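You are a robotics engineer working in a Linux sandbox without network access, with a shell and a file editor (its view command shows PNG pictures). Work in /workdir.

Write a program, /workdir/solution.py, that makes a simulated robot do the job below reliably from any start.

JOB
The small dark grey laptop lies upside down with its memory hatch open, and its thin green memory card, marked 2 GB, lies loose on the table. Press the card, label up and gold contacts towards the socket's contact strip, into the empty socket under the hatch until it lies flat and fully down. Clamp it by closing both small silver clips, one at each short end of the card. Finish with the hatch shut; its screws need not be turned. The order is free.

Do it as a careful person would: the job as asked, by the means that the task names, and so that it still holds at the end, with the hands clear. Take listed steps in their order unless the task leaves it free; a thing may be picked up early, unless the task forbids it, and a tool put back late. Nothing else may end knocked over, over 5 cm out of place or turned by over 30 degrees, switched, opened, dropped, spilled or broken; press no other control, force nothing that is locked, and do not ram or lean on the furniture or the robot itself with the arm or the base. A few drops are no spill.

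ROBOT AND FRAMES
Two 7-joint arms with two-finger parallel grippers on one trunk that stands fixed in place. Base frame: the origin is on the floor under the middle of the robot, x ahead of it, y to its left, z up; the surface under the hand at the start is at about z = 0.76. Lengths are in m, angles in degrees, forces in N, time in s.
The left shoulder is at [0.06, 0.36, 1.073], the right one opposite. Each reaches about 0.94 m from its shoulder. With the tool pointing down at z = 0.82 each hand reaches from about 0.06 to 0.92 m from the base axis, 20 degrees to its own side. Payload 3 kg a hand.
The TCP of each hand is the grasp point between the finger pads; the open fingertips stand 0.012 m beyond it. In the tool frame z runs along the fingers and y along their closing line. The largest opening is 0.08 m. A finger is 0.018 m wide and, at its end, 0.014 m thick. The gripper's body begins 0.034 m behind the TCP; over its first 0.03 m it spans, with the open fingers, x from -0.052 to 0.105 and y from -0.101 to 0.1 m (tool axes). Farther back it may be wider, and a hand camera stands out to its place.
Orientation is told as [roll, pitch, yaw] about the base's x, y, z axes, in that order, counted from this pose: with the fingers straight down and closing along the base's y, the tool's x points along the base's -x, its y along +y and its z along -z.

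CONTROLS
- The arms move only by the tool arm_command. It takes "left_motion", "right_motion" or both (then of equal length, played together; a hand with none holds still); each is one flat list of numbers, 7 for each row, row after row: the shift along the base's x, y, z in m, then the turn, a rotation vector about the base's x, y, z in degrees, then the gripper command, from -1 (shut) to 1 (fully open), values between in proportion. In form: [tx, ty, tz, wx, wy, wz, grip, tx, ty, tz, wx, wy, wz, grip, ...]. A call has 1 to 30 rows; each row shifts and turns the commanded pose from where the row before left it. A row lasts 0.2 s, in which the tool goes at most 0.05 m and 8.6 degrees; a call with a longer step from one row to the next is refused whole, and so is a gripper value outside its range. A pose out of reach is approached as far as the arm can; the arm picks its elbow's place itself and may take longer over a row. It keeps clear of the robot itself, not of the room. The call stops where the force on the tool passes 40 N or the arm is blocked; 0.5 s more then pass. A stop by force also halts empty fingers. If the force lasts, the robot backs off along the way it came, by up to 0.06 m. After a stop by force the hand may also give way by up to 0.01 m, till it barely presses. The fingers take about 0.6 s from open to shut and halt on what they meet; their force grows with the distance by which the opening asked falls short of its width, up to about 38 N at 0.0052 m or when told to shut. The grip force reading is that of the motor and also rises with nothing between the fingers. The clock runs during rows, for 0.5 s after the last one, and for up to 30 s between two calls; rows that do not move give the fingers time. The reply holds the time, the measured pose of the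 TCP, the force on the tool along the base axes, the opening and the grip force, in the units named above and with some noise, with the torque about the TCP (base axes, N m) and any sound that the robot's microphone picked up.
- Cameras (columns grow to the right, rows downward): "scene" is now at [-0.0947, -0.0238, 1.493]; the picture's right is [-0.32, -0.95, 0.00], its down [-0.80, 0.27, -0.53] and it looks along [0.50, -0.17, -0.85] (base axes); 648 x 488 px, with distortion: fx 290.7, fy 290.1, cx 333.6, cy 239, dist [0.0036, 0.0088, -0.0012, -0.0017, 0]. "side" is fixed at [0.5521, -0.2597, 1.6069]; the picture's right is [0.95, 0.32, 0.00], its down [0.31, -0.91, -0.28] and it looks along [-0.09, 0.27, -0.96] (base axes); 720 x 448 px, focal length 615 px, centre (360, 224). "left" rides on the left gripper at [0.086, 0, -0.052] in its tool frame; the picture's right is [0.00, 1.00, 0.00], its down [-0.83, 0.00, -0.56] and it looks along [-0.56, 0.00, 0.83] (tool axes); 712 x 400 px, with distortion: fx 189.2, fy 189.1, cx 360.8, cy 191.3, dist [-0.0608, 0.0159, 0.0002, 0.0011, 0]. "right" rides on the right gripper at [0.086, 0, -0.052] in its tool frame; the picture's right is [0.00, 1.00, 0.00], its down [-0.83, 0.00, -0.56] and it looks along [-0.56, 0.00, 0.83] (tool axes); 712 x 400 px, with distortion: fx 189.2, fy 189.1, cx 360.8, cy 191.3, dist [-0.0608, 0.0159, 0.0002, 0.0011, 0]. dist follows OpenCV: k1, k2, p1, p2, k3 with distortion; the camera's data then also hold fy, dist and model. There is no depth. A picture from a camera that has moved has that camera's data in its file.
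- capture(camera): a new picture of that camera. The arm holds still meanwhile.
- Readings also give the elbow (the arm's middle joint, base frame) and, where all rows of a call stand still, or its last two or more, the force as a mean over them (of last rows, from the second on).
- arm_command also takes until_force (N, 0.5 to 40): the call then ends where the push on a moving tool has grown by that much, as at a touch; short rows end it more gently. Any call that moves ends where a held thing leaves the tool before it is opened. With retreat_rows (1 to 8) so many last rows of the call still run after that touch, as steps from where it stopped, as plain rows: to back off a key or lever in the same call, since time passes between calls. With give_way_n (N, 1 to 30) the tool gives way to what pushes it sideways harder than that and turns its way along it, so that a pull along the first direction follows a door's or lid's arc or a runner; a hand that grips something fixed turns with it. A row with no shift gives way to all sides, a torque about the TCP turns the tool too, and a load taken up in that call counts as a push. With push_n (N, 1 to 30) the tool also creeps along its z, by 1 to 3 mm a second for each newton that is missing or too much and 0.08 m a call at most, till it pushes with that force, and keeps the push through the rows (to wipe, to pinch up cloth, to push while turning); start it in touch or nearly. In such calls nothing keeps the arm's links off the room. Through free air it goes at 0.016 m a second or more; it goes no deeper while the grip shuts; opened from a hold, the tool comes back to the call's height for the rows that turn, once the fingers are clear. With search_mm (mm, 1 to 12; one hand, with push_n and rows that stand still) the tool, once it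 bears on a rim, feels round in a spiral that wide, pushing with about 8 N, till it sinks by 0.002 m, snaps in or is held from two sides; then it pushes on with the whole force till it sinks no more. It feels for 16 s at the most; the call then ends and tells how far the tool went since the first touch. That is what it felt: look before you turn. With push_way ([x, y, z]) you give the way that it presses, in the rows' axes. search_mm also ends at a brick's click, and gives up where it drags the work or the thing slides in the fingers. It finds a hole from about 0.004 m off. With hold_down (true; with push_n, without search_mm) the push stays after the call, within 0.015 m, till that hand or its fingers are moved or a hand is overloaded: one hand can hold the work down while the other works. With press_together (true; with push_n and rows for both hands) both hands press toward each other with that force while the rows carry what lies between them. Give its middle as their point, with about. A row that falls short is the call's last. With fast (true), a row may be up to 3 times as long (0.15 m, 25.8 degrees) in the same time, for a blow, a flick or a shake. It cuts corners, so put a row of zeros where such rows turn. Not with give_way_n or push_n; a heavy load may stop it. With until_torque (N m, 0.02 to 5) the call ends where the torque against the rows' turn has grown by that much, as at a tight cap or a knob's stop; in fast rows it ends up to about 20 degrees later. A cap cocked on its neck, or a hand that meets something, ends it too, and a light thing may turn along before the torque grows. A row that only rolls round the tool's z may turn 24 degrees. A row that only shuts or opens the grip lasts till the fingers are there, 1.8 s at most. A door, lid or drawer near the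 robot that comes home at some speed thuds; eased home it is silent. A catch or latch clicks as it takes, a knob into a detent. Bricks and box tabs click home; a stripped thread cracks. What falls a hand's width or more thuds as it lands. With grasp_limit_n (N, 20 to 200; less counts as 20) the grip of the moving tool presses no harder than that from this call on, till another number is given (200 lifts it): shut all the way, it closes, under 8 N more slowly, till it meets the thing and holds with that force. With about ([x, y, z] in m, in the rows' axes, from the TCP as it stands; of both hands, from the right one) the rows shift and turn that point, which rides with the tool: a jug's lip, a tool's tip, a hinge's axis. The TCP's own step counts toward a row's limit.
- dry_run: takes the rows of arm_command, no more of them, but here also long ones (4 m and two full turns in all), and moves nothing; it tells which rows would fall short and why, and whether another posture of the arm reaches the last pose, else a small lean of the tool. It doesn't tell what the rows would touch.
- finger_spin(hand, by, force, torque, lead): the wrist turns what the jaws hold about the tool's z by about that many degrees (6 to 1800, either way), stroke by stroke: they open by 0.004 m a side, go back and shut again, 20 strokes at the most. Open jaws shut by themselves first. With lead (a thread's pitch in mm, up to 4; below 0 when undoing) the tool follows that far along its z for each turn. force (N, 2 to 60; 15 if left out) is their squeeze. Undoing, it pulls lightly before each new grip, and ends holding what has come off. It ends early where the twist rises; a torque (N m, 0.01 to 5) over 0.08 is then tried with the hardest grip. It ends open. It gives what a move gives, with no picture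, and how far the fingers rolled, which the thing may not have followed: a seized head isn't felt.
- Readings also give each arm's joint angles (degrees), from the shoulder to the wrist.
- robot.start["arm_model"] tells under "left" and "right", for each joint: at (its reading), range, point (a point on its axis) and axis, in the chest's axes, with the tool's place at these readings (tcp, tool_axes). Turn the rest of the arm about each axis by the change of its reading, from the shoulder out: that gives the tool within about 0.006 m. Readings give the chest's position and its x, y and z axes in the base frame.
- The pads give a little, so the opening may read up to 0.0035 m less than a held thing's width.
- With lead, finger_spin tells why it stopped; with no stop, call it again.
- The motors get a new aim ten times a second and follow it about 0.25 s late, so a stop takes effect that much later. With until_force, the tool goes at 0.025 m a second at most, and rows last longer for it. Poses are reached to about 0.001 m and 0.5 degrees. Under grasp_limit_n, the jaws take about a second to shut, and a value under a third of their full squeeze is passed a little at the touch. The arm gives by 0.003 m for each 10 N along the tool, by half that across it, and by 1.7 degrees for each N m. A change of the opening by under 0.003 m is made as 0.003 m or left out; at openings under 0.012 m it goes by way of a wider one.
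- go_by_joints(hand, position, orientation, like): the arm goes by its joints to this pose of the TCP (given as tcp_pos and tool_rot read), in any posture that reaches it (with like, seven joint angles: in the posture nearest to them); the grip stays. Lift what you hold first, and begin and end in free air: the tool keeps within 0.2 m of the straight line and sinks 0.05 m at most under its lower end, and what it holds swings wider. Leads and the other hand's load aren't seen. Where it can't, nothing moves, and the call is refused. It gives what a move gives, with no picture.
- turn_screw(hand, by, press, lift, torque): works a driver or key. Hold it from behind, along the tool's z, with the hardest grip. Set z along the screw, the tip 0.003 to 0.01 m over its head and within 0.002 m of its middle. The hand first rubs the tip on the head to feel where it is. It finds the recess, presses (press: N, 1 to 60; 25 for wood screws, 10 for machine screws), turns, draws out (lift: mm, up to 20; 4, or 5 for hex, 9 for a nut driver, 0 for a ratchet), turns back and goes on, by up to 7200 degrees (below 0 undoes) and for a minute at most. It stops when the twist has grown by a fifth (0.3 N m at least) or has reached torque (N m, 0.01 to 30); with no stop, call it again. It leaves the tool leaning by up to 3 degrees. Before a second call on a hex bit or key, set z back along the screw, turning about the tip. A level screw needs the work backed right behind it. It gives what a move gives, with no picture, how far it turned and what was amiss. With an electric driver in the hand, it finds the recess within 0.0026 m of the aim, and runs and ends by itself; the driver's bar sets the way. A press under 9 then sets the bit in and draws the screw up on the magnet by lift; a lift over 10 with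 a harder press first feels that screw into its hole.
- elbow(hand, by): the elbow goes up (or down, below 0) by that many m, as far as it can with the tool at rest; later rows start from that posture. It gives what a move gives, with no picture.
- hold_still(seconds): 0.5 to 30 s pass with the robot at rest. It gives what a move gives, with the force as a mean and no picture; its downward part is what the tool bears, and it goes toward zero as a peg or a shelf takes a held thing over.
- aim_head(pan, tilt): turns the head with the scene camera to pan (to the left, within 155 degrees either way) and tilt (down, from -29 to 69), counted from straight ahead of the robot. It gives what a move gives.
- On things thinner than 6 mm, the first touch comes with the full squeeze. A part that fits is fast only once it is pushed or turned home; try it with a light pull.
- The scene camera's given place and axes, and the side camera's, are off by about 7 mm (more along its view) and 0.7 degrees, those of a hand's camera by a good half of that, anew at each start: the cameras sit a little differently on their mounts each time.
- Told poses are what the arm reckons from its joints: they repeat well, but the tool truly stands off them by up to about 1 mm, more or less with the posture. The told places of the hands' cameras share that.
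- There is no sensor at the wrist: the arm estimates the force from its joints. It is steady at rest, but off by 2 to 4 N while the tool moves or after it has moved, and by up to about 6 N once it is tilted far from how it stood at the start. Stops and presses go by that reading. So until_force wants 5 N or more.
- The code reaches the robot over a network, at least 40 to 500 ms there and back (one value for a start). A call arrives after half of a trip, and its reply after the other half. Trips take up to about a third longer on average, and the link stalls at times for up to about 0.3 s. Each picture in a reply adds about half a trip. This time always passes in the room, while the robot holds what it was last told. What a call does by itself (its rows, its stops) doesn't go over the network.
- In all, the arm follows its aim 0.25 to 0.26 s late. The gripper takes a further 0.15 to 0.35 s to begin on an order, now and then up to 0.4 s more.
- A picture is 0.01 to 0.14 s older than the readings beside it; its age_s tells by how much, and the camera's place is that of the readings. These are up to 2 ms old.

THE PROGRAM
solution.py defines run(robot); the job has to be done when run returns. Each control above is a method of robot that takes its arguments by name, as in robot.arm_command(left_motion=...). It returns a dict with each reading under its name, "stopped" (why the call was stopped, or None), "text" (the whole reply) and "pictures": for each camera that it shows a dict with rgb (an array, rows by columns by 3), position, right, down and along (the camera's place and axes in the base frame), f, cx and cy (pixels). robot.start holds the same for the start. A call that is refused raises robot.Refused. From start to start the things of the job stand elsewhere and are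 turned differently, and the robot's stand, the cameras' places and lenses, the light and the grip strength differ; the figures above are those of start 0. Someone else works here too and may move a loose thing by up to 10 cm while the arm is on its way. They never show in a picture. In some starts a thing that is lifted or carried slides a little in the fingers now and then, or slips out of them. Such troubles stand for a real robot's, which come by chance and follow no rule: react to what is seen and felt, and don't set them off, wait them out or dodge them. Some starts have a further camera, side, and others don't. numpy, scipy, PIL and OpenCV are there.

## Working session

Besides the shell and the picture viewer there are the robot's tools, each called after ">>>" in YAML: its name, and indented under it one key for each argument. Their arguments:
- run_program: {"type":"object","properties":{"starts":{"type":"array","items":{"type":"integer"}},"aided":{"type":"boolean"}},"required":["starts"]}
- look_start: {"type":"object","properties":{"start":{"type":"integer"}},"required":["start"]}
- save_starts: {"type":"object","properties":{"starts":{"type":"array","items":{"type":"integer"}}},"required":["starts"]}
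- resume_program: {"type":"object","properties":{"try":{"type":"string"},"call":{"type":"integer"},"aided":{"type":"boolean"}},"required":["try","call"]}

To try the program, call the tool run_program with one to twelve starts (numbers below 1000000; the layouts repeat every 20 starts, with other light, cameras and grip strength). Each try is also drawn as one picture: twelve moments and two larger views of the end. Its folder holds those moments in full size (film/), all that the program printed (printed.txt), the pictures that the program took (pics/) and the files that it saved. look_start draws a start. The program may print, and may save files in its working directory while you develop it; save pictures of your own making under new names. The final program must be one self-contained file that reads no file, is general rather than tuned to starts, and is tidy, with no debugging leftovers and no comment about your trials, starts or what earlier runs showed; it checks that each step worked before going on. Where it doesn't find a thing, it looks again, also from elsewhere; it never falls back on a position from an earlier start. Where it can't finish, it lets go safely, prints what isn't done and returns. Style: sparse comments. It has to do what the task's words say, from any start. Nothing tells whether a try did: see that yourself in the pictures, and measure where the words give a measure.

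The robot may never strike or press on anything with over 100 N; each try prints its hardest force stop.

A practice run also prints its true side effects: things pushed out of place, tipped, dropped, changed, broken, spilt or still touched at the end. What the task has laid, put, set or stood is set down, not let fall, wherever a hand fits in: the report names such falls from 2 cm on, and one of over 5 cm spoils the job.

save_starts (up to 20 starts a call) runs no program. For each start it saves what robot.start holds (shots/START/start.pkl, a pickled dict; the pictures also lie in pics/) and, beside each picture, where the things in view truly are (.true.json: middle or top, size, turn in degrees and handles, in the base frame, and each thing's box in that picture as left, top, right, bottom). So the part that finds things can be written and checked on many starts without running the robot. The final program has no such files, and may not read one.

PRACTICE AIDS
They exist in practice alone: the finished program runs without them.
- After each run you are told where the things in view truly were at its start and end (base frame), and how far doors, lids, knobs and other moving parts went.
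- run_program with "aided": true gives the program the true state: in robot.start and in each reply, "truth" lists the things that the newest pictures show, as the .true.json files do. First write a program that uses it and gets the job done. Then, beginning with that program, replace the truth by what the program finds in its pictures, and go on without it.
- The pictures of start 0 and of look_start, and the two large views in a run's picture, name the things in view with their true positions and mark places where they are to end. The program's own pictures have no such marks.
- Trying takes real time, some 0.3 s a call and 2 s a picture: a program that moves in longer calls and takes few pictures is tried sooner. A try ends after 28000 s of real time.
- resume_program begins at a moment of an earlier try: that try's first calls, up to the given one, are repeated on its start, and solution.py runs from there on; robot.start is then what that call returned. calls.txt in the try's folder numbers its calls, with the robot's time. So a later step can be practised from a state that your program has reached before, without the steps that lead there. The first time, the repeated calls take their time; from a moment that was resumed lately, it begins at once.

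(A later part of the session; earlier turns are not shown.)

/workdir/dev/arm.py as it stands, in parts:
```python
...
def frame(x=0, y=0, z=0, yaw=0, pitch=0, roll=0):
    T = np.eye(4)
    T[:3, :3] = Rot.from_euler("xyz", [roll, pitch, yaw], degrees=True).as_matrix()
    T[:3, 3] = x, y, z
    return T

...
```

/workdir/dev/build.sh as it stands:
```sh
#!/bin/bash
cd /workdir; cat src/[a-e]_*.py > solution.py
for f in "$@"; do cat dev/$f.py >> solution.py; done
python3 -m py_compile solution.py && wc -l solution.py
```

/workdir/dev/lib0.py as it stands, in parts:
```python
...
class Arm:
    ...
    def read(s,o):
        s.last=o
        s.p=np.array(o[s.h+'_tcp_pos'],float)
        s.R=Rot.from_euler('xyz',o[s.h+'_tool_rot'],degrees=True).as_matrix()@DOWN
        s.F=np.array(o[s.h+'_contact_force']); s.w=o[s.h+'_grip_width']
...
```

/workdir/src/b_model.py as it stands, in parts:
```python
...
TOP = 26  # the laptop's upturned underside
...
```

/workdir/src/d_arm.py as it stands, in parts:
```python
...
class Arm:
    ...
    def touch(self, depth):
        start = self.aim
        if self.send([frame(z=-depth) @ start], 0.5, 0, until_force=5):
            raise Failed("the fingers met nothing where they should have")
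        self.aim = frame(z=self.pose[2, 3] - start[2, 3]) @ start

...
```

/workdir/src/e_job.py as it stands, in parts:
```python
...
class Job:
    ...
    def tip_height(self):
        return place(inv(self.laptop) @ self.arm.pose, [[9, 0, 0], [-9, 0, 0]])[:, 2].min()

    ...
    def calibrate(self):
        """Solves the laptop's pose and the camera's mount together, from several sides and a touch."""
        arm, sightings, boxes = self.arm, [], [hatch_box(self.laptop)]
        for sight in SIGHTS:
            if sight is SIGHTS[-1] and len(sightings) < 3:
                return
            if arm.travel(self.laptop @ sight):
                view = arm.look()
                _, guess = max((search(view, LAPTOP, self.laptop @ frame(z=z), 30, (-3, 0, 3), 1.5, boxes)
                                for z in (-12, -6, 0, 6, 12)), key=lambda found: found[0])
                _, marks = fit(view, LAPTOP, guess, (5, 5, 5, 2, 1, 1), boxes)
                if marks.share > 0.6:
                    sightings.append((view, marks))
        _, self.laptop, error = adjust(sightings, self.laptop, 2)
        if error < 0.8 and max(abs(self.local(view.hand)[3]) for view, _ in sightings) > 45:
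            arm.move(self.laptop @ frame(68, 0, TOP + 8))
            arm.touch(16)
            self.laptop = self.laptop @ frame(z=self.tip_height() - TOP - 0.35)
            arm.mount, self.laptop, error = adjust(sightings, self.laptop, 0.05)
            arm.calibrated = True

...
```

>>> run_program:
  starts: [1000,1001,1002,1003,1004,1005,1006,1007,1008,1009]

```text
start 1000: the program ran to its end; ended at 234 s after 108 calls; force stops 0; side effects: none; picture: runs/046_start1000/film.png
truly, at the start (base frame, m): small laptop middle [0.57, -0.05, 0.773], turned 90.0 degrees; memory hatch middle [0.525, -0.05, 0.825], turned to 118.2 degrees (shut 0.0, open 120.0); kitchen scale middle [0.47, 0.23, 0.769], turned -90.0 degrees; kitchen scale tare button middle [0.384, 0.175, 0.779], slid to -0.0 (shut 0.0, open 0.002); drinking glass middle [0.68, 0.41, 0.815], turned 90.0 degrees; memory module middle [0.41, 0.0, 0.762], turned 90.0 degrees; water beaker middle [0.81, 0.42, 0.825], turned 90.0 degrees
truly, at the end (base frame, m): small laptop middle [0.571, -0.051, 0.773], turned 90.0 degrees; memory hatch middle [0.589, -0.051, 0.788], turned to 1.1 degrees (shut 0.0, open 120.0); memory module middle [0.581, -0.051, 0.782], turned 90.0 degrees; kitchen scale tare button middle [0.384, 0.175, 0.779], slid to -0.0 (shut 0.0, open 0.002); kitchen scale middle [0.47, 0.23, 0.769], turned -90.0 degrees; drinking glass middle [0.68, 0.41, 0.815], turned 90.0 degrees; pliers middle [0.797, -0.168, 0.768], turned 100.0 degrees; parts bin middle [0.65, 0.63, 0.797], turned 160.0 degrees
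truly, parts that move: memory hatch turns from 0 (shut) to 120 (open) degrees: 118.2 at the start, 1.1 to 119.3 on the way, 1.1 at the end; kitchen scale tare button slides from 0 (shut) to 2 (open) mm: -0 at the start, -0 to -0 on the way, -0 at the end; left memory clip turns from 0 (shut) to 65 (open) degrees: 65 at the start, -0 to 65 on the way, -0 at the end; right memory clip turns from 0 (shut) to 65 (open) degrees: 65 at the start, -0 to 65 on the way, -0 at the end; left hatch screw turns from 0 (shut) to 1440 (open) degrees: -0 at the start, -0 to -0 on the way, 0 at the end; spray bottle trigger turns from 0 (shut) to 20 (open) degrees: -0 at the start, -0 to -0 on the way, -0 at the end; right hatch screw turns from 0 (shut) to 1440 (open) degrees: -0 at the start, -0 to -0 on the way, 0 at the end

start 1001: the program ran to its end; ended at 189 s after 110 calls; force stops 0; side effects: none; picture: runs/046_start1001/film.png
truly, at the start (base frame, m): small laptop middle [0.47, 0.05, 0.773], turned 90.0 degrees; left memory clip middle [0.472, 0.011, 0.782], turned to 65.0 degrees (shut 0.0, open 65.0); right memory clip middle [0.472, 0.09, 0.782], turned to 65.0 degrees (shut 0.0, open 65.0); memory hatch middle [0.425, 0.05, 0.825], turned to 118.2 degrees (shut 0.0, open 120.0); pliers middle [0.697, -0.067, 0.768], turned 100.0 degrees; drinking glass middle [0.58, 0.51, 0.815], turned 90.0 degrees; water beaker middle [0.71, 0.52, 0.825], turned 90.0 degrees; kitchen scale middle [0.37, 0.33, 0.769], turned -90.0 degrees; spray bottle middle [0.88, -0.15, 0.895], turned 120.0 degrees; microfibre cloth middle [0.799, 0.251, 0.763], its own corners [[0.976, 0.094, 0.763], [0.955, 0.417, 0.764], [0.632, 0.402, 0.763], [0.653, 0.08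, 0.765]], 100% lying open; kitchen scale tare button middle [0.284, 0.275, 0.779], slid to -0.0 (shut 0.0, open 0.002); memory module middle [0.31, 0.1, 0.762], turned 90.0 degrees
truly, at the end (base frame, m): small laptop middle [0.47, 0.049, 0.773], turned 90.0 degrees; memory hatch middle [0.488, 0.049, 0.788], turned to 1.1 degrees (shut 0.0, open 120.0); left hatch screw middle [0.517, 0.009, 0.791], turned to -0.0 degrees (shut 0.0, open 1440.0); right hatch screw middle [0.517, 0.089, 0.791], turned to 0.0 degrees (shut 0.0, open 1440.0); memory module middle [0.48, 0.049, 0.782], turned 90.0 degrees; pliers middle [0.697, -0.067, 0.768], turned 100.0 degrees; spray bottle trigger middle [0.898, -0.181, 0.985], turned to -0.0 degrees (shut 0.0, open 20.0); spray bottle middle [0.88, -0.15, 0.895], turned 120.0 degrees; microfibre cloth middle [0.799, 0.251, 0.763], its own corners [[0.976, 0.094, 0.763], [0.955, 0.417, 0.764], [0.632, 0.402, 0.763], [0.653, 0.08, 0.765]], 100% lying open
truly, parts that move: left memory clip turns from 0 (shut) to 65 (open) degrees: 65 at the start, -0 to 65 on the way, -0 at the end; right memory clip turns from 0 (shut) to 65 (open) degrees: 65 at the start, -0 to 65 on the way, -0 at the end; memory hatch turns from 0 (shut) to 120 (open) degrees: 118.2 at the start, 1.1 to 119.1 on the way, 1.1 at the end; kitchen scale tare button slides from 0 (shut) to 2 (open) mm: -0 at the start, -0 to -0 on the way, -0 at the end; left hatch screw turns from 0 (shut) to 1440 (open) degrees: -0 at the start, -0 to -0 on the way, -0 at the end; right hatch screw turns from 0 (shut) to 1440 (open) degrees: -0 at the start, -0 to -0 on the way, 0 at the end; spray bottle trigger turns from 0 (shut) to 20 (open) degrees: -0 at the start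, -0 to -0 on the way, -0 at the end

start 1002: the program ran to its end; ended at 185 s after 105 calls; force stops 0; side effects: none; picture: runs/046_start1002/film.png
truly, at the start (base frame, m): small laptop middle [0.57, 0.0, 0.773], turned 90.0 degrees; left memory clip middle [0.572, -0.039, 0.782], turned to 65.0 degrees (shut 0.0, open 65.0); memory hatch middle [0.525, 0.0, 0.825], turned to 118.2 degrees (shut 0.0, open 120.0); kitchen scale middle [0.47, 0.28, 0.769], turned -90.0 degrees; kitchen scale tare button middle [0.384, 0.225, 0.779], slid to -0.0 (shut 0.0, open 0.002); memory module middle [0.41, 0.05, 0.762], turned 90.0 degrees; pliers middle [0.797, -0.117, 0.768], turned 100.0 degrees; drinking glass middle [0.68, 0.46, 0.815], turned 90.0 degrees
truly, at the end (base frame, m): small laptop middle [0.57, -0.001, 0.773], turned 90.0 degrees; left memory clip middle [0.572, -0.036, 0.784], turned to 0.0 degrees (shut 0.0, open 65.0); memory hatch middle [0.588, -0.001, 0.788], turned to 1.1 degrees (shut 0.0, open 120.0); memory module middle [0.58, -0.001, 0.782], turned 90.0 degrees; kitchen scale tare button middle [0.384, 0.225, 0.779], slid to -0.0 (shut 0.0, open 0.002); kitchen scale middle [0.47, 0.28, 0.769], turned -90.0 degrees; drinking glass middle [0.68, 0.46, 0.815], turned 90.0 degrees; pliers middle [0.797, -0.117, 0.768], turned 100.0 degrees
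truly, parts that move: left memory clip turns from 0 (shut) to 65 (open) degrees: 65 at the start, 0 to 65 on the way, 0 at the end; memory hatch turns from 0 (shut) to 120 (open) degrees: 118.2 at the start, 1.1 to 119 on the way, 1.1 at the end; kitchen scale tare button slides from 0 (shut) to 2 (open) mm: -0 at the start, -0 to -0 on the way, -0 at the end; right memory clip turns from 0 (shut) to 65 (open) degrees: 65 at the start, -0 to 65 on the way, -0 at the end; left hatch screw turns from 0 (shut) to 1440 (open) degrees: -0 at the start, -0 to -0 on the way, 0 at the end; right hatch screw turns from 0 (shut) to 1440 (open) degrees: -0 at the start, -0 to -0 on the way, 0 at the end

start 1003: the program ran to its end; ended at 189 s after 106 calls; force stops 0; side effects: none; picture: runs/046_start1003/film.png
truly, at the start (base frame, m): small laptop middle [0.62, 0.0, 0.773], turned 90.0 degrees; memory hatch middle [0.575, 0.0, 0.825], turned to 118.2 degrees (shut 0.0, open 120.0); kitchen scale middle [0.52, 0.28, 0.769], turned -90.0 degrees; kitchen scale tare button middle [0.434, 0.225, 0.779], slid to -0.0 (shut 0.0, open 0.002); memory module middle [0.46, 0.05, 0.762], turned 90.0 degrees; drinking glass middle [0.73, 0.46, 0.815], turned 90.0 degrees; pliers middle [0.847, -0.117, 0.768], turned 100.0 degrees
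truly, at the end (base frame, m): small laptop middle [0.62, -0.001, 0.773], turned 90.0 degrees; memory hatch middle [0.638, -0.001, 0.788], turned to 1.1 degrees (shut 0.0, open 120.0); memory module middle [0.63, -0.001, 0.782], turned 90.0 degrees; kitchen scale tare button middle [0.434, 0.225, 0.779], slid to -0.0 (shut 0.0, open 0.002); kitchen scale middle [0.52, 0.28, 0.769], turned -90.0 degrees; drinking glass middle [0.73, 0.46, 0.815], turned 90.0 degrees; pliers middle [0.847, -0.117, 0.768], turned 100.0 degrees
truly, parts that move: memory hatch turns from 0 (shut) to 120 (open) degrees: 118.2 at the start, 1.1 to 119.4 on the way, 1.1 at the end; kitchen scale tare button slides from 0 (shut) to 2 (open) mm: -0 at the start, -0 to -0 on the way, -0 at the end; left memory clip turns from 0 (shut) to 65 (open) degrees: 65 at the start, -0 to 65 on the way, 0 at the end; right memory clip turns from 0 (shut) to 65 (open) degrees: 65 at the start, 0.1 to 65 on the way, 0.1 at the end; left hatch screw turns from 0 (shut) to 1440 (open) degrees: -0 at the start, -0 to -0 on the way, 0 at the end; right hatch screw turns from 0 (shut) to 1440 (open) degrees: -0 at the start, -0 to -0 on the way, 0 at the end

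start 1004: the program ran to its end; ended at 185 s after 107 calls; force stops 0; side effects: none; picture: runs/046_start1004/film.png
truly, at the start (base frame, m): small laptop middle [0.47, 0.05, 0.773], turned 90.0 degrees; left memory clip middle [0.472, 0.011, 0.782], turned to 65.0 degrees (shut 0.0, open 65.0); right memory clip middle [0.472, 0.09, 0.782], turned to 65.0 degrees (shut 0.0, open 65.0); memory hatch middle [0.425, 0.05, 0.825], turned to 118.2 degrees (shut 0.0, open 120.0); drinking glass middle [0.58, 0.51, 0.815], turned 90.0 degrees; spray bottle trigger middle [0.898, -0.181, 0.985], turned to -0.0 degrees (shut 0.0, open 20.0); pliers middle [0.697, -0.067, 0.768], turned 100.0 degrees; water beaker middle [0.71, 0.52, 0.825], turned 90.0 degrees; spray bottle middle [0.88, -0.15, 0.895], turned 120.0 degrees; kitchen scale middle [0.37, 0.33, 0.769], turned -90.0 degrees; microfibre cloth middle [0.799, 0.251, 0.763], its own corners [[0.976, 0.094, 0.763], [0.955, 0.417, 0.764], [0.632, 0.402, 0.763], [0.653, 0.08, 0.765]], 100% lying open; kitchen scale tare button middle [0.284, 0.275, 0.779], slid to -0.0 (shut 0.0, open 0.002)
truly, at the end (base frame, m): small laptop middle [0.47, 0.049, 0.773], turned 90.0 degrees; memory hatch middle [0.488, 0.049, 0.788], turned to 1.1 degrees (shut 0.0, open 120.0); left hatch screw middle [0.517, 0.009, 0.791], turned to 0.0 degrees (shut 0.0, open 1440.0); right hatch screw middle [0.517, 0.089, 0.791], turned to 0.0 degrees (shut 0.0, open 1440.0); memory module middle [0.48, 0.049, 0.782], turned 90.0 degrees; pliers middle [0.697, -0.067, 0.768], turned 100.0 degrees; spray bottle trigger middle [0.898, -0.181, 0.985], turned to -0.0 degrees (shut 0.0, open 20.0); spray bottle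 middle [0.88, -0.15, 0.895], turned 120.0 degrees; microfibre cloth middle [0.799, 0.251, 0.763], its own corners [[0.976, 0.094, 0.763], [0.955, 0.417, 0.764], [0.632, 0.402, 0.763], [0.653, 0.08, 0.765]], 100% lying open
truly, parts that move: left memory clip turns from 0 (shut) to 65 (open) degrees: 65 at the start, -0 to 65 on the way, -0 at the end; right memory clip turns from 0 (shut) to 65 (open) degrees: 65 at the start, -0 to 65 on the way, -0 at the end; memory hatch turns from 0 (shut) to 120 (open) degrees: 118.2 at the start, 1.1 to 118.9 on the way, 1.1 at the end; spray bottle trigger turns from 0 (shut) to 20 (open) degrees: -0 at the start, -0 to -0 on the way, -0 at the end; kitchen scale tare button slides from 0 (shut) to 2 (open) mm: -0 at the start, -0 to -0 on the way, -0 at the end; left hatch screw turns from 0 (shut) to 1440 (open) degrees: -0 at the start, -0 to -0 on the way, 0 at the end; right hatch screw turns from 0 (shut) to 1440 (open) degrees: -0 at the start, -0 to -0 on the way, 0 at the end

start 1005: the program ran to its end; ended at 182 s after 108 calls; force stops 0; side effects: none; picture: runs/046_start1005/film.png
truly, at the start (base frame, m): small laptop middle [0.57, -0.05, 0.773], turned 90.0 degrees; memory hatch middle [0.525, -0.05, 0.825], turned to 118.2 degrees (shut 0.0, open 120.0); kitchen scale middle [0.47, 0.23, 0.769], turned -90.0 degrees; drinking glass middle [0.68, 0.41, 0.815], turned 90.0 degrees; kitchen scale tare button middle [0.384, 0.175, 0.779], slid to -0.0 (shut 0.0, open 0.002); memory module middle [0.41, 0.0, 0.762], turned 90.0 degrees; water beaker middle [0.81, 0.42, 0.825], turned 90.0 degrees; pliers middle [0.797, -0.167, 0.768], turned 100.0 degrees
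truly, at the end (base frame, m): small laptop middle [0.573, -0.049, 0.773], turned 90.0 degrees; memory hatch middle [0.591, -0.049, 0.788], turned to 1.1 degrees (shut 0.0, open 120.0); memory module middle [0.583, -0.049, 0.782], turned 90.0 degrees; kitchen scale tare button middle [0.384, 0.175, 0.779], slid to -0.0 (shut 0.0, open 0.002); kitchen scale middle [0.47, 0.23, 0.769], turned -90.0 degrees; drinking glass middle [0.68, 0.41, 0.815], turned 90.0 degrees; pliers middle [0.797, -0.167, 0.768], turned 100.0 degrees; parts bin middle [0.65, 0.63, 0.797], turned 160.0 degrees
truly, parts that move: memory hatch turns from 0 (shut) to 120 (open) degrees: 118.2 at the start, 1.1 to 119 on the way, 1.1 at the end; kitchen scale tare button slides from 0 (shut) to 2 (open) mm: -0 at the start, -0 to -0 on the way, -0 at the end; left memory clip turns from 0 (shut) to 65 (open) degrees: 65 at the start, -0 to 65 on the way, -0 at the end; right memory clip turns from 0 (shut) to 65 (open) degrees: 65 at the start, -0 to 65 on the way, -0 at the end; left hatch screw turns from 0 (shut) to 1440 (open) degrees: -0 at the start, -0 to -0 on the way, 0 at the end; spray bottle trigger turns from 0 (shut) to 20 (open) degrees: -0 at the start, -0 to -0 on the way, -0 at the end; right hatch screw turns from 0 (shut) to 1440 (open) degrees: -0 at the start, -0 to -0 on the way, 0 at the end

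start 1006: the program ran to its end; ended at 191 s after 107 calls; force stops 0; side effects: none; picture: runs/046_start1006/film.png
truly, at the start (base frame, m): small laptop middle [0.52, -0.1, 0.773], turned 90.0 degrees; memory hatch middle [0.475, -0.1, 0.825], turned to 118.2 degrees (shut 0.0, open 120.0); kitchen scale middle [0.42, 0.18, 0.769], turned -90.0 degrees; kitchen scale tare button middle [0.334, 0.125, 0.779], slid to -0.0 (shut 0.0, open 0.002); drinking glass middle [0.63, 0.36, 0.815], turned 90.0 degrees; pliers middle [0.747, -0.217, 0.768], turned 100.0 degrees; memory module middle [0.36, -0.05, 0.762], turned 90.0 degrees; water beaker middle [0.76, 0.37, 0.825], turned 90.0 degrees; spray bottle trigger middle [0.948, -0.331, 0.985], turned to -0.0 degrees (shut 0.0, open 20.0); spray bottle middle [0.93, -0.3, 0.895], turned 120.0 degrees; microfibre cloth middle [0.849, 0.101, 0.763], its own corners [[1.026, -0.056, 0.763], [1.005, 0.267, 0.764], [0.682, 0.252, 0.763], [0.703, -0.07, 0.765]], 100% lying open
truly, at the end (base frame, m): small laptop middle [0.52, -0.101, 0.773], turned 90.0 degrees; memory hatch middle [0.538, -0.101, 0.788], turned to 1.1 degrees (shut 0.0, open 120.0); memory module middle [0.53, -0.101, 0.782], turned 89.0 degrees; kitchen scale middle [0.42, 0.18, 0.769], turned -90.0 degrees; kitchen scale tare button middle [0.334, 0.125, 0.779], slid to -0.0 (shut 0.0, open 0.002); drinking glass middle [0.63, 0.36, 0.815], turned 90.0 degrees; parts bin middle [0.6, 0.58, 0.797], turned 160.0 degrees; pliers middle [0.747, -0.217, 0.768], turned 100.0 degrees; microfibre cloth middle [0.849, 0.101, 0.763], its own corners [[1.026, -0.056, 0.763], [1.005, 0.267, 0.764], [0.682, 0.252, 0.763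], [0.703, -0.07, 0.765]], 100% lying open; water beaker middle [0.76, 0.37, 0.825], turned 90.0 degrees
truly, parts that move: memory hatch turns from 0 (shut) to 120 (open) degrees: 118.2 at the start, 1.1 to 119.1 on the way, 1.1 at the end; kitchen scale tare button slides from 0 (shut) to 2 (open) mm: -0 at the start, -0 to -0 on the way, -0 at the end; spray bottle trigger turns from 0 (shut) to 20 (open) degrees: -0 at the start, -0 to -0 on the way, -0 at the end; left memory clip turns from 0 (shut) to 65 (open) degrees: 65 at the start, -0 to 65 on the way, 0 at the end; right memory clip turns from 0 (shut) to 65 (open) degrees: 65 at the start, -0 to 65 on the way, -0 at the end; left hatch screw turns from 0 (shut) to 1440 (open) degrees: -0 at the start, -0 to -0 on the way, 0 at the end; right hatch screw turns from 0 (shut) to 1440 (open) degrees: -0 at the start, -0 to -0 on the way, 0 at the end

start 1007: the program ran to its end; ended at 222 s after 107 calls; force stops 0; side effects: none; picture: runs/046_start1007/film.png
truly, at the start (base frame, m): small laptop middle [0.47, 0.05, 0.773], turned 90.0 degrees; left memory clip middle [0.472, 0.01, 0.782], turned to 65.0 degrees (shut 0.0, open 65.0); right memory clip middle [0.472, 0.09, 0.782], turned to 65.0 degrees (shut 0.0, open 65.0); memory hatch middle [0.425, 0.05, 0.825], turned to 118.2 degrees (shut 0.0, open 120.0); pliers middle [0.697, -0.068, 0.768], turned 100.0 degrees; spray bottle middle [0.88, -0.15, 0.895], turned 120.0 degrees; drinking glass middle [0.58, 0.51, 0.815], turned 90.0 degrees; kitchen scale middle [0.37, 0.33, 0.769], turned -90.0 degrees; left hatch screw middle [0.409, 0.01, 0.85], turned to -0.0 degrees (shut 0.0, open 1440.0); water beaker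 middle [0.71, 0.52, 0.825], turned 90.0 degrees; microfibre cloth middle [0.799, 0.251, 0.763], its own corners [[0.976, 0.093, 0.763], [0.955, 0.416, 0.764], [0.633, 0.402, 0.763], [0.653, 0.08, 0.765]], 100% lying open; kitchen scale tare button middle [0.284, 0.275, 0.779], slid to -0.0 (shut 0.0, open 0.002); memory module middle [0.31, 0.1, 0.762], turned 90.0 degrees
truly, at the end (base frame, m): small laptop middle [0.47, 0.049, 0.773], turned 90.0 degrees; memory hatch middle [0.488, 0.049, 0.788], turned to 1.1 degrees (shut 0.0, open 120.0); left hatch screw middle [0.517, 0.009, 0.791], turned to 0.0 degrees (shut 0.0, open 1440.0); right hatch screw middle [0.517, 0.089, 0.791], turned to 0.0 degrees (shut 0.0, open 1440.0); memory module middle [0.48, 0.049, 0.782], turned 89.0 degrees; pliers middle [0.697, -0.068, 0.768], turned 100.0 degrees; spray bottle trigger middle [0.898, -0.182, 0.985], turned to -0.0 degrees (shut 0.0, open 20.0); spray bottle middle [0.88, -0.15, 0.895], turned 120.0 degrees; microfibre cloth middle [0.799, 0.251, 0.763], its own corners [[0.976, 0.093, 0.763], [0.955, 0.416, 0.764], [0.633, 0.402, 0.763], [0.653, 0.08, 0.765]], 100% lying open
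truly, parts that move: left memory clip turns from 0 (shut) to 65 (open) degrees: 65 at the start, 0 to 65 on the way, 0 at the end; right memory clip turns from 0 (shut) to 65 (open) degrees: 65 at the start, -0 to 65 on the way, 0 at the end; memory hatch turns from 0 (shut) to 120 (open) degrees: 118.2 at the start, 1.1 to 119.2 on the way, 1.1 at the end; left hatch screw turns from 0 (shut) to 1440 (open) degrees: -0 at the start, -0 to -0 on the way, 0 at the end; kitchen scale tare button slides from 0 (shut) to 2 (open) mm: -0 at the start, -0 to -0 on the way, -0 at the end; right hatch screw turns from 0 (shut) to 1440 (open) degrees: -0 at the start, -0 to -0 on the way, 0 at the end; spray bottle trigger turns from 0 (shut) to 20 (open) degrees: -0 at the start, -0 to -0 on the way, -0 at the end

start 1008: the program ran to its end; ended at 182 s after 107 calls; force stops 0; side effects: none; picture: runs/046_start1008/film.png
truly, at the start (base frame, m): small laptop middle [0.52, 0.05, 0.773], turned 90.0 degrees; memory hatch middle [0.475, 0.05, 0.825], turned to 118.2 degrees (shut 0.0, open 120.0); kitchen scale middle [0.42, 0.33, 0.769], turned -90.0 degrees; pliers middle [0.747, -0.068, 0.768], turned 100.0 degrees; kitchen scale tare button middle [0.334, 0.275, 0.779], slid to -0.0 (shut 0.0, open 0.002); spray bottle trigger middle [0.948, -0.182, 0.985], turned to -0.0 degrees (shut 0.0, open 20.0); spray bottle middle [0.93, -0.15, 0.895], turned 120.0 degrees; memory module middle [0.36, 0.1, 0.762], turned 90.0 degrees; drinking glass middle [0.63, 0.51, 0.815], turned 90.0 degrees
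truly, at the end (base frame, m): small laptop middle [0.521, 0.049, 0.773], turned 90.0 degrees; memory hatch middle [0.538, 0.049, 0.788], turned to 1.1 degrees (shut 0.0, open 120.0); left hatch screw middle [0.568, 0.009, 0.791], turned to 0.0 degrees (shut 0.0, open 1440.0); memory module middle [0.531, 0.049, 0.782], turned 89.0 degrees; right hatch screw middle [0.568, 0.089, 0.791], turned to 0.0 degrees (shut 0.0, open 1440.0); pliers middle [0.747, -0.068, 0.768], turned 100.0 degrees; kitchen scale tare button middle [0.334, 0.275, 0.779], slid to -0.0 (shut 0.0, open 0.002); kitchen scale middle [0.42, 0.33, 0.769], turned -90.0 degrees; spray bottle trigger middle [0.948, -0.182, 0.985], turned to -0.0 degrees (shut 0.0, open 20.0); spray bottle middle [0.93, -0.15, 0.895], turned 120.0 degrees
truly, parts that move: memory hatch turns from 0 (shut) to 120 (open) degrees: 118.2 at the start, 1.1 to 119 on the way, 1.1 at the end; kitchen scale tare button slides from 0 (shut) to 2 (open) mm: -0 at the start, -0 to -0 on the way, -0 at the end; spray bottle trigger turns from 0 (shut) to 20 (open) degrees: -0 at the start, -0 to -0 on the way, -0 at the end; left memory clip turns from 0 (shut) to 65 (open) degrees: 65 at the start, -0 to 65 on the way, -0 at the end; right memory clip turns from 0 (shut) to 65 (open) degrees: 65 at the start, 0 to 65 on the way, 0 at the end; left hatch screw turns from 0 (shut) to 1440 (open) degrees: -0 at the start, -0 to -0 on the way, 0 at the end; right hatch screw turns from 0 (shut) to 1440 (open) degrees: -0 at the start, -0 to -0 on the way, 0 at the end

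start 1009: the program ran to its end; ended at 210 s after 131 calls; force stops 0; side effects: none; picture: runs/046_start1009/film.png
truly, at the start (base frame, m): small laptop middle [0.57, 0.05, 0.773], turned 90.0 degrees; memory hatch middle [0.525, 0.05, 0.825], turned to 118.2 degrees (shut 0.0, open 120.0); kitchen scale middle [0.47, 0.33, 0.769], turned -90.0 degrees; kitchen scale tare button middle [0.384, 0.275, 0.779], slid to -0.0 (shut 0.0, open 0.002); memory module middle [0.41, 0.1, 0.762], turned 90.0 degrees; drinking glass middle [0.68, 0.51, 0.815], turned 90.0 degrees; pliers middle [0.797, -0.067, 0.768], turned 100.0 degrees; water beaker middle [0.81, 0.52, 0.825], turned 90.0 degrees
truly, at the end (base frame, m): small laptop middle [0.571, 0.049, 0.773], turned 90.0 degrees; memory hatch middle [0.589, 0.049, 0.788], turned to 1.1 degrees (shut 0.0, open 120.0); left hatch screw middle [0.618, 0.009, 0.791], turned to 0.0 degrees (shut 0.0, open 1440.0); memory module middle [0.581, 0.049, 0.782], turned 91.0 degrees; right hatch screw middle [0.618, 0.089, 0.791], turned to 0.0 degrees (shut 0.0, open 1440.0); pliers middle [0.797, -0.067, 0.768], turned 100.0 degrees; kitchen scale tare button middle [0.384, 0.275, 0.779], slid to -0.0 (shut 0.0, open 0.002); kitchen scale middle [0.47, 0.33, 0.769], turned -90.0 degrees
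truly, parts that move: memory hatch turns from 0 (shut) to 120 (open) degrees: 118.2 at the start, 1.1 to 118.8 on the way, 1.1 at the end; kitchen scale tare button slides from 0 (shut) to 2 (open) mm: -0 at the start, -0 to -0 on the way, -0 at the end; left memory clip turns from 0 (shut) to 65 (open) degrees: 65 at the start, -0 to 65 on the way, -0 at the end; right memory clip turns from 0 (shut) to 65 (open) degrees: 65 at the start, -0 to 65 on the way, -0 at the end; left hatch screw turns from 0 (shut) to 1440 (open) degrees: -0 at the start, -0 to -0 on the way, 0 at the end; spray bottle trigger turns from 0 (shut) to 20 (open) degrees: -0 at the start, -0 to -0 on the way, -0 at the end; right hatch screw turns from 0 (shut) to 1440 (open) degrees: -0 at the start, -0 to -0 on the way, 0 at the end
```

```bash
cd /workdir && for d in runs/046_start*; do echo $d "printed: [$(cat $d/printed.txt)]" $(ls $d/pics/*.png 2>/dev/null | wc -l); done; ls runs/046_start1009/pics | grep png | tr '\n' ' '; echo; awk '{printf "%s:%s%s ", $1,$2,substr($4,1,1)}' runs/046_start1009/calls.txt; python3 - <<'EOF'
import glob,cv2,numpy as np
T=[]
for d in sorted(glob.glob('/workdir/runs/046_start*')):
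    ps=sorted(p for p in glob.glob(d+'/pics/*.png'))
    if len(ps)<2: continue
    im=cv2.imread(ps[-2])[110:290,230:490]; im=cv2.resize(im,None,fx=1.25,fy=1.25,interpolation=cv2.INTER_CUBIC)
    cv2.putText(im,d[-4:],(4,16),0,0.55,(0,255,255),2); T.append(im)
while len(T)%4: T.append(T[0]*0)
cv2.imwrite('/workdir/dev/a.png',np.vstack([np.hstack(T[i:i+4]) for i in range(0,len(T),4)]))
EOF
```

```text
runs/046_start1000 printed: [] 27
runs/046_start1001 printed: [] 28
runs/046_start1002 printed: [] 27
runs/046_start1003 printed: [] 27
runs/046_start1004 printed: [] 27
runs/046_start1005 printed: [] 27
runs/046_start1006 printed: [] 27
runs/046_start1007 printed: [] 27
runs/046_start1008 printed: [] 27
runs/046_start1009 printed: [] 33
000_left.png 000_right.png 000_scene.png 000_side.png 005_right.png 012_left.png 015_left.png 019_left.png 023_left.png 026_left.png 031_left.png 039_left.png 042_left.png 046_left.png 051_left.png 053_left.png 063_left.png 069_left.png 072_left.png 076_left.png 080_left.png 083_left.png 091_left.png 092_right.png 097_left.png 099_left.png 101_left.png 107_left.png 113_left.png 121_left.png 123_left.png 142_left.png 156_left.png 
1:0.1d 2:2.5a 3:2.5d 4:4.5a 5:4.5c 6:6.7d 7:10.8a 8:10.8d 9:14.8a 10:14.9c 11:16.9d 12:19.7a 13:19.7c 14:21.8d 15:24.6a 16:24.6c 17:26.6d 18:29.4a 19:29.5c 20:31.5d 21:34.1a 22:34.2c 23:36.1d 24:37.7a 25:40.6a 26:40.7c 27:44.1a 28:48.6a 29:51.3a 30:51.4d 31:52.9a 32:53.0c 33:53.1d 34:55.1a 35:55.2c 36:57.0d 37:59.3a 38:59.4c 39:59.6d 40:60.6a 41:63.5a 42:63.6c 43:65.4a 44:65.4c 45:66.5a 46:68.5a 47:68.6d 48:69.5a 49:72.7a 50:72.8d 51:75.1a 52:75.2c 53:77.3d 54:78.3a 55:78.4d 56:80.3a 57:80.4c 58:80.5d 59:82.5a 60:82.6c 61:84.3d 62:86.6a 63:86.7c 64:86.9d 65:87.9a 66:90.9a 67:90.9c 68:92.7a 69:92.7c 70:93.8a 71:97.8a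 72:98.8a 73:100.5a 74:103.1a 75:103.2c 76:103.3c 77:104.0d 78:105.8a 79:112.3a 80:112.4c 81:115.0a 82:115.1c 83:116.8a 84:116.8c 85:118.1a 86:120.3a 87:122.3a 88:124.1a 89:124.2c 90:127.3a 91:129.4a 92:131.0a 93:132.8a 94:132.8c 95:137.0a 96:138.3a 97:143.7a 98:145.3a 99:146.8a 100:146.9c 101:148.6a 102:148.7c 103:151.8a 104:154.2a 105:157.9a 106:163.1a 107:164.3a 108:165.5a 109:166.7a 110:168.2a 111:171.0a 112:174.6a 113:179.7a 114:180.7a 115:182.2a 116:184.0a 117:184.1c 118:186.6a 119:186.6d 120:188.2a 121:190.2a 122:196.7a 123:199.1a 124:202.9a 125:203.8a 126:206.4a 127:206.4d 128:207.8a 129:207.9c 130:208.0d 131:210.2a 
```

View /workdir/dev/a.png

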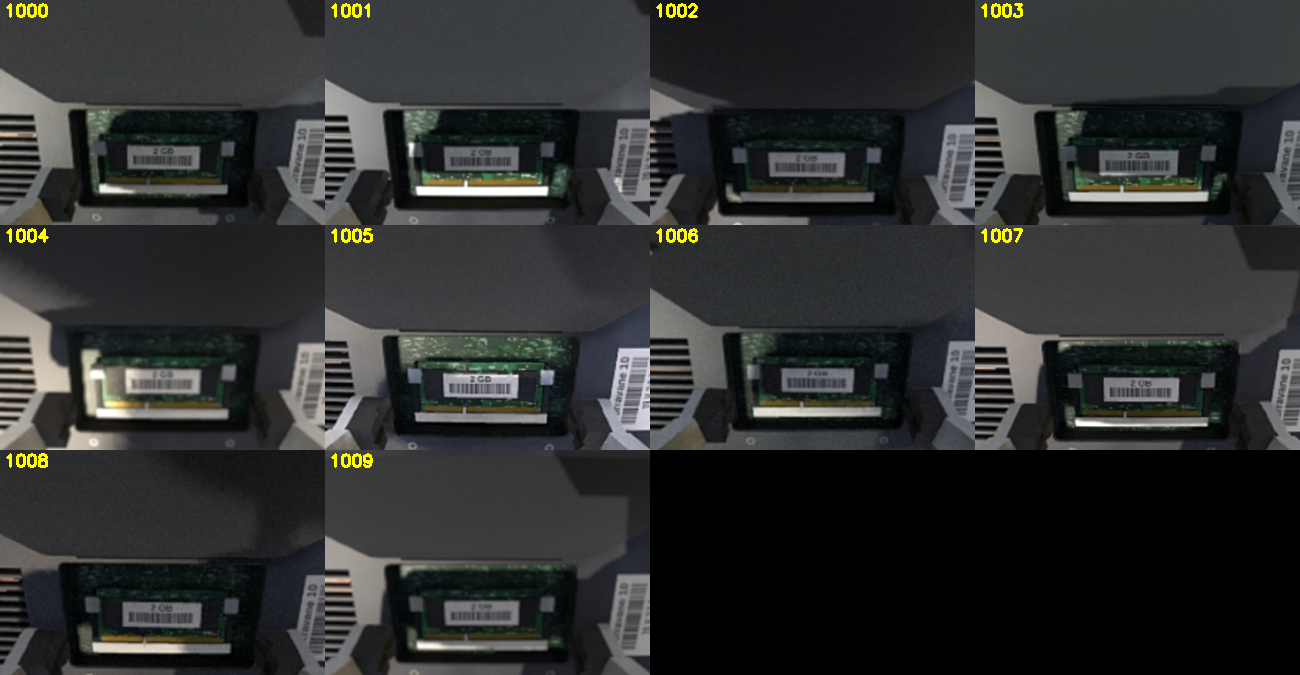

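```bash
cd /workdir && python3 - <<'EOF'
import glob,cv2,json,numpy as np
T=[]
for n in ('051','053','080','083','091'):
    p=f'/workdir/runs/046_start1009/pics/{n}_left'
    j=json.load(open(p+'.json')); print(n,np.round(np.array(j['position'])*1000,1))
    im=cv2.imread(p+'.png')[100:330,200:520]; im=cv2.resize(im,None,fx=1.4,fy=1.4,interpolation=cv2.INTER_CUBIC)
    cv2.putText(im,n,(4,16),0,0.55,(0,255,255),2); T.append(im)
T.append(T[0]*0)
cv2.imwrite('/workdir/dev/a.png',np.vstack([np.hstack(T[i:i+3]) for i in (0,3)]))
EOF
cat > dev/x2.py <<'EOF'


def run(robot):
    print(robot.start["text"])
EOF
cp solution.py dev/final.py; dev/build.sh x2
```

```text
051 [315.2 100.5 864.7]
053 [314.3 100.3 835. ]
080 [314.8  99.9 865.1]
083 [314.8 100.3 835.5]
091 [314.9 100.2 825.2]
740 solution.py
```

View /workdir/dev/a.png

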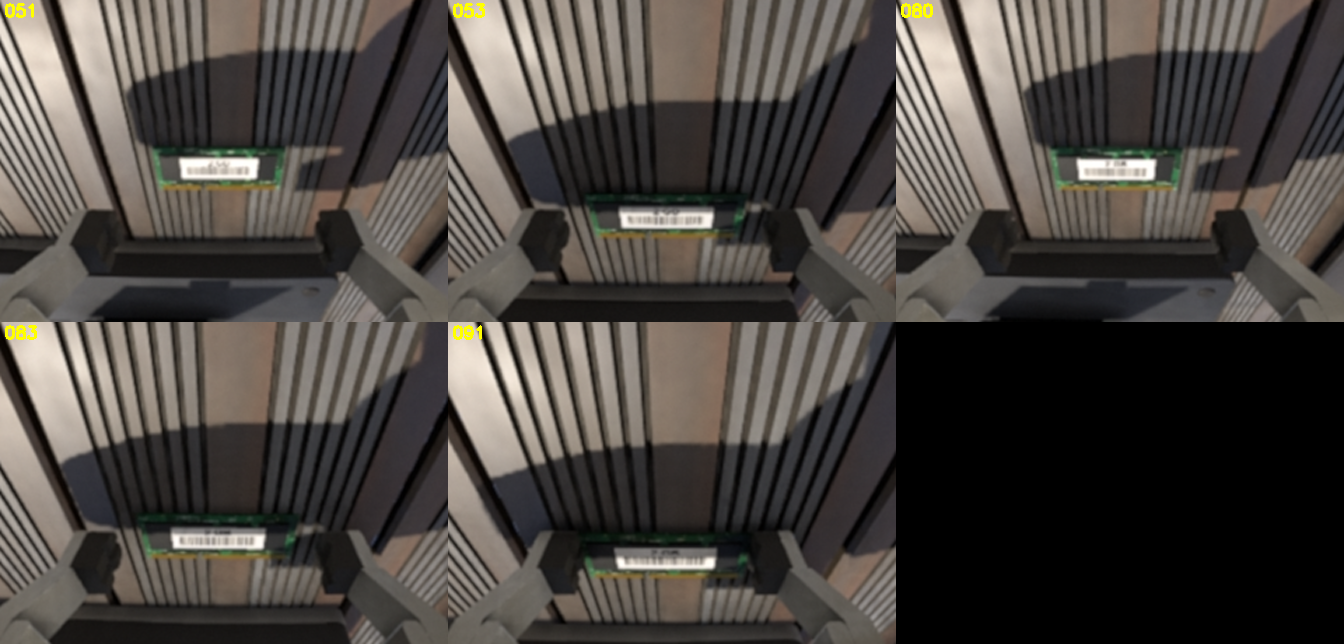

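>>> resume_program:
  try: "046_start1009"
  call: 46

```text
start 1009: the program ran to its end; ended at 69 s after 0 calls; force stops 0; side effects: none; picture: runs/047_start1009/film.png
truly, at the start (base frame, m): small laptop middle [0.57, 0.05, 0.773], turned 90.0 degrees; memory hatch middle [0.525, 0.05, 0.825], turned to 118.2 degrees (shut 0.0, open 120.0); kitchen scale middle [0.47, 0.33, 0.769], turned -90.0 degrees; kitchen scale tare button middle [0.384, 0.275, 0.779], slid to -0.0 (shut 0.0, open 0.002); memory module middle [0.41, 0.1, 0.762], turned 90.0 degrees; drinking glass middle [0.68, 0.51, 0.815], turned 90.0 degrees; pliers middle [0.797, -0.067, 0.768], turned 100.0 degrees; water beaker middle [0.81, 0.52, 0.825], turned 90.0 degrees
truly, at the end (base frame, m): small laptop middle [0.57, 0.05, 0.773], turned 90.0 degrees; memory hatch middle [0.525, 0.05, 0.825], turned to 118.2 degrees (shut 0.0, open 120.0); memory module middle [0.41, 0.1, 0.762], turned 90.0 degrees; kitchen scale tare button middle [0.384, 0.275, 0.779], slid to -0.0 (shut 0.0, open 0.002); kitchen scale middle [0.47, 0.33, 0.769], turned -90.0 degrees; pliers middle [0.797, -0.067, 0.768], turned 100.0 degrees
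truly, parts that move: memory hatch turns from 0 (shut) to 120 (open) degrees: 118.2 at the start, 118.2 to 118.2 on the way, 118.2 at the end; kitchen scale tare button slides from 0 (shut) to 2 (open) mm: -0 at the start, -0 to -0 on the way, -0 at the end; spray bottle trigger turns from 0 (shut) to 20 (open) degrees: -0 at the start, -0 to -0 on the way, -0 at the end
time: 68.5
left_tcp_pos: [0.4016, 0.1003, 0.7751]
left_tool_rot: [0.0, 0.0, 0.4]
left_contact_force: [0.0, -1.2, 1.6]
left_wrist_torque: [0.12, 0.03, 0.1]
left_grip_width: 0.08
left_grasp_force: 0.2
left_joint angles: [26.9, 20.1, 7.7, 148.7, -12.9, 11.7, 47.1]
left_elbow: [0.22, 0.2659, 1.3419]
right_tcp_pos: [0.4499, -0.4499, 1.122]
right_tool_rot: [-0.2, -0.1, 0.0]
right_contact_force: [0.5, -0.5, -0.4]
right_wrist_torque: [0.03, 0.12, 0.06]
right_grip_width: 0.08
right_grasp_force: 0.1
right_joint angles: [2.2, -28.9, -13.2, 139.2, -7.0, 69.0, -6.9]
right_elbow: [-0.022, -0.382, 1.3879]
left joints allow a turn about the tool's z of: [290.0, -130.0]
chest position: [0.0002, -0.0, 1.0732]
chest axes: [[1.0, 0.0, 0.0], [0.0, 1.0, 0.0], [0.0, 0.0, 1.0]]
head pan, tilt: [13.3, 37.2]
stopped in row 7 (left hand): the force on the tool changed by as much as was asked; the commanded pose now lies on the row's line, as far along as the tool got
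```

```bash
cd /workdir && python3 - <<'EOF'
p='src/e_job.py'; s=open(p).read()
a='''            arm.touch(16)
            self.laptop = self.laptop @ frame(z=self.tip_height() - TOP - 0.35)
'''
b='''            for _ in range(2):  # the force estimate can stop the hand in free air
                arm.touch(16)
            self.laptop = self.laptop @ frame(z=self.tip_height() - TOP - 0.35)
'''
assert s.count(a)==1; open(p,'w').write(s.replace(a,b))
EOF
dev/build.sh trace
```

```text
796 solution.py
```

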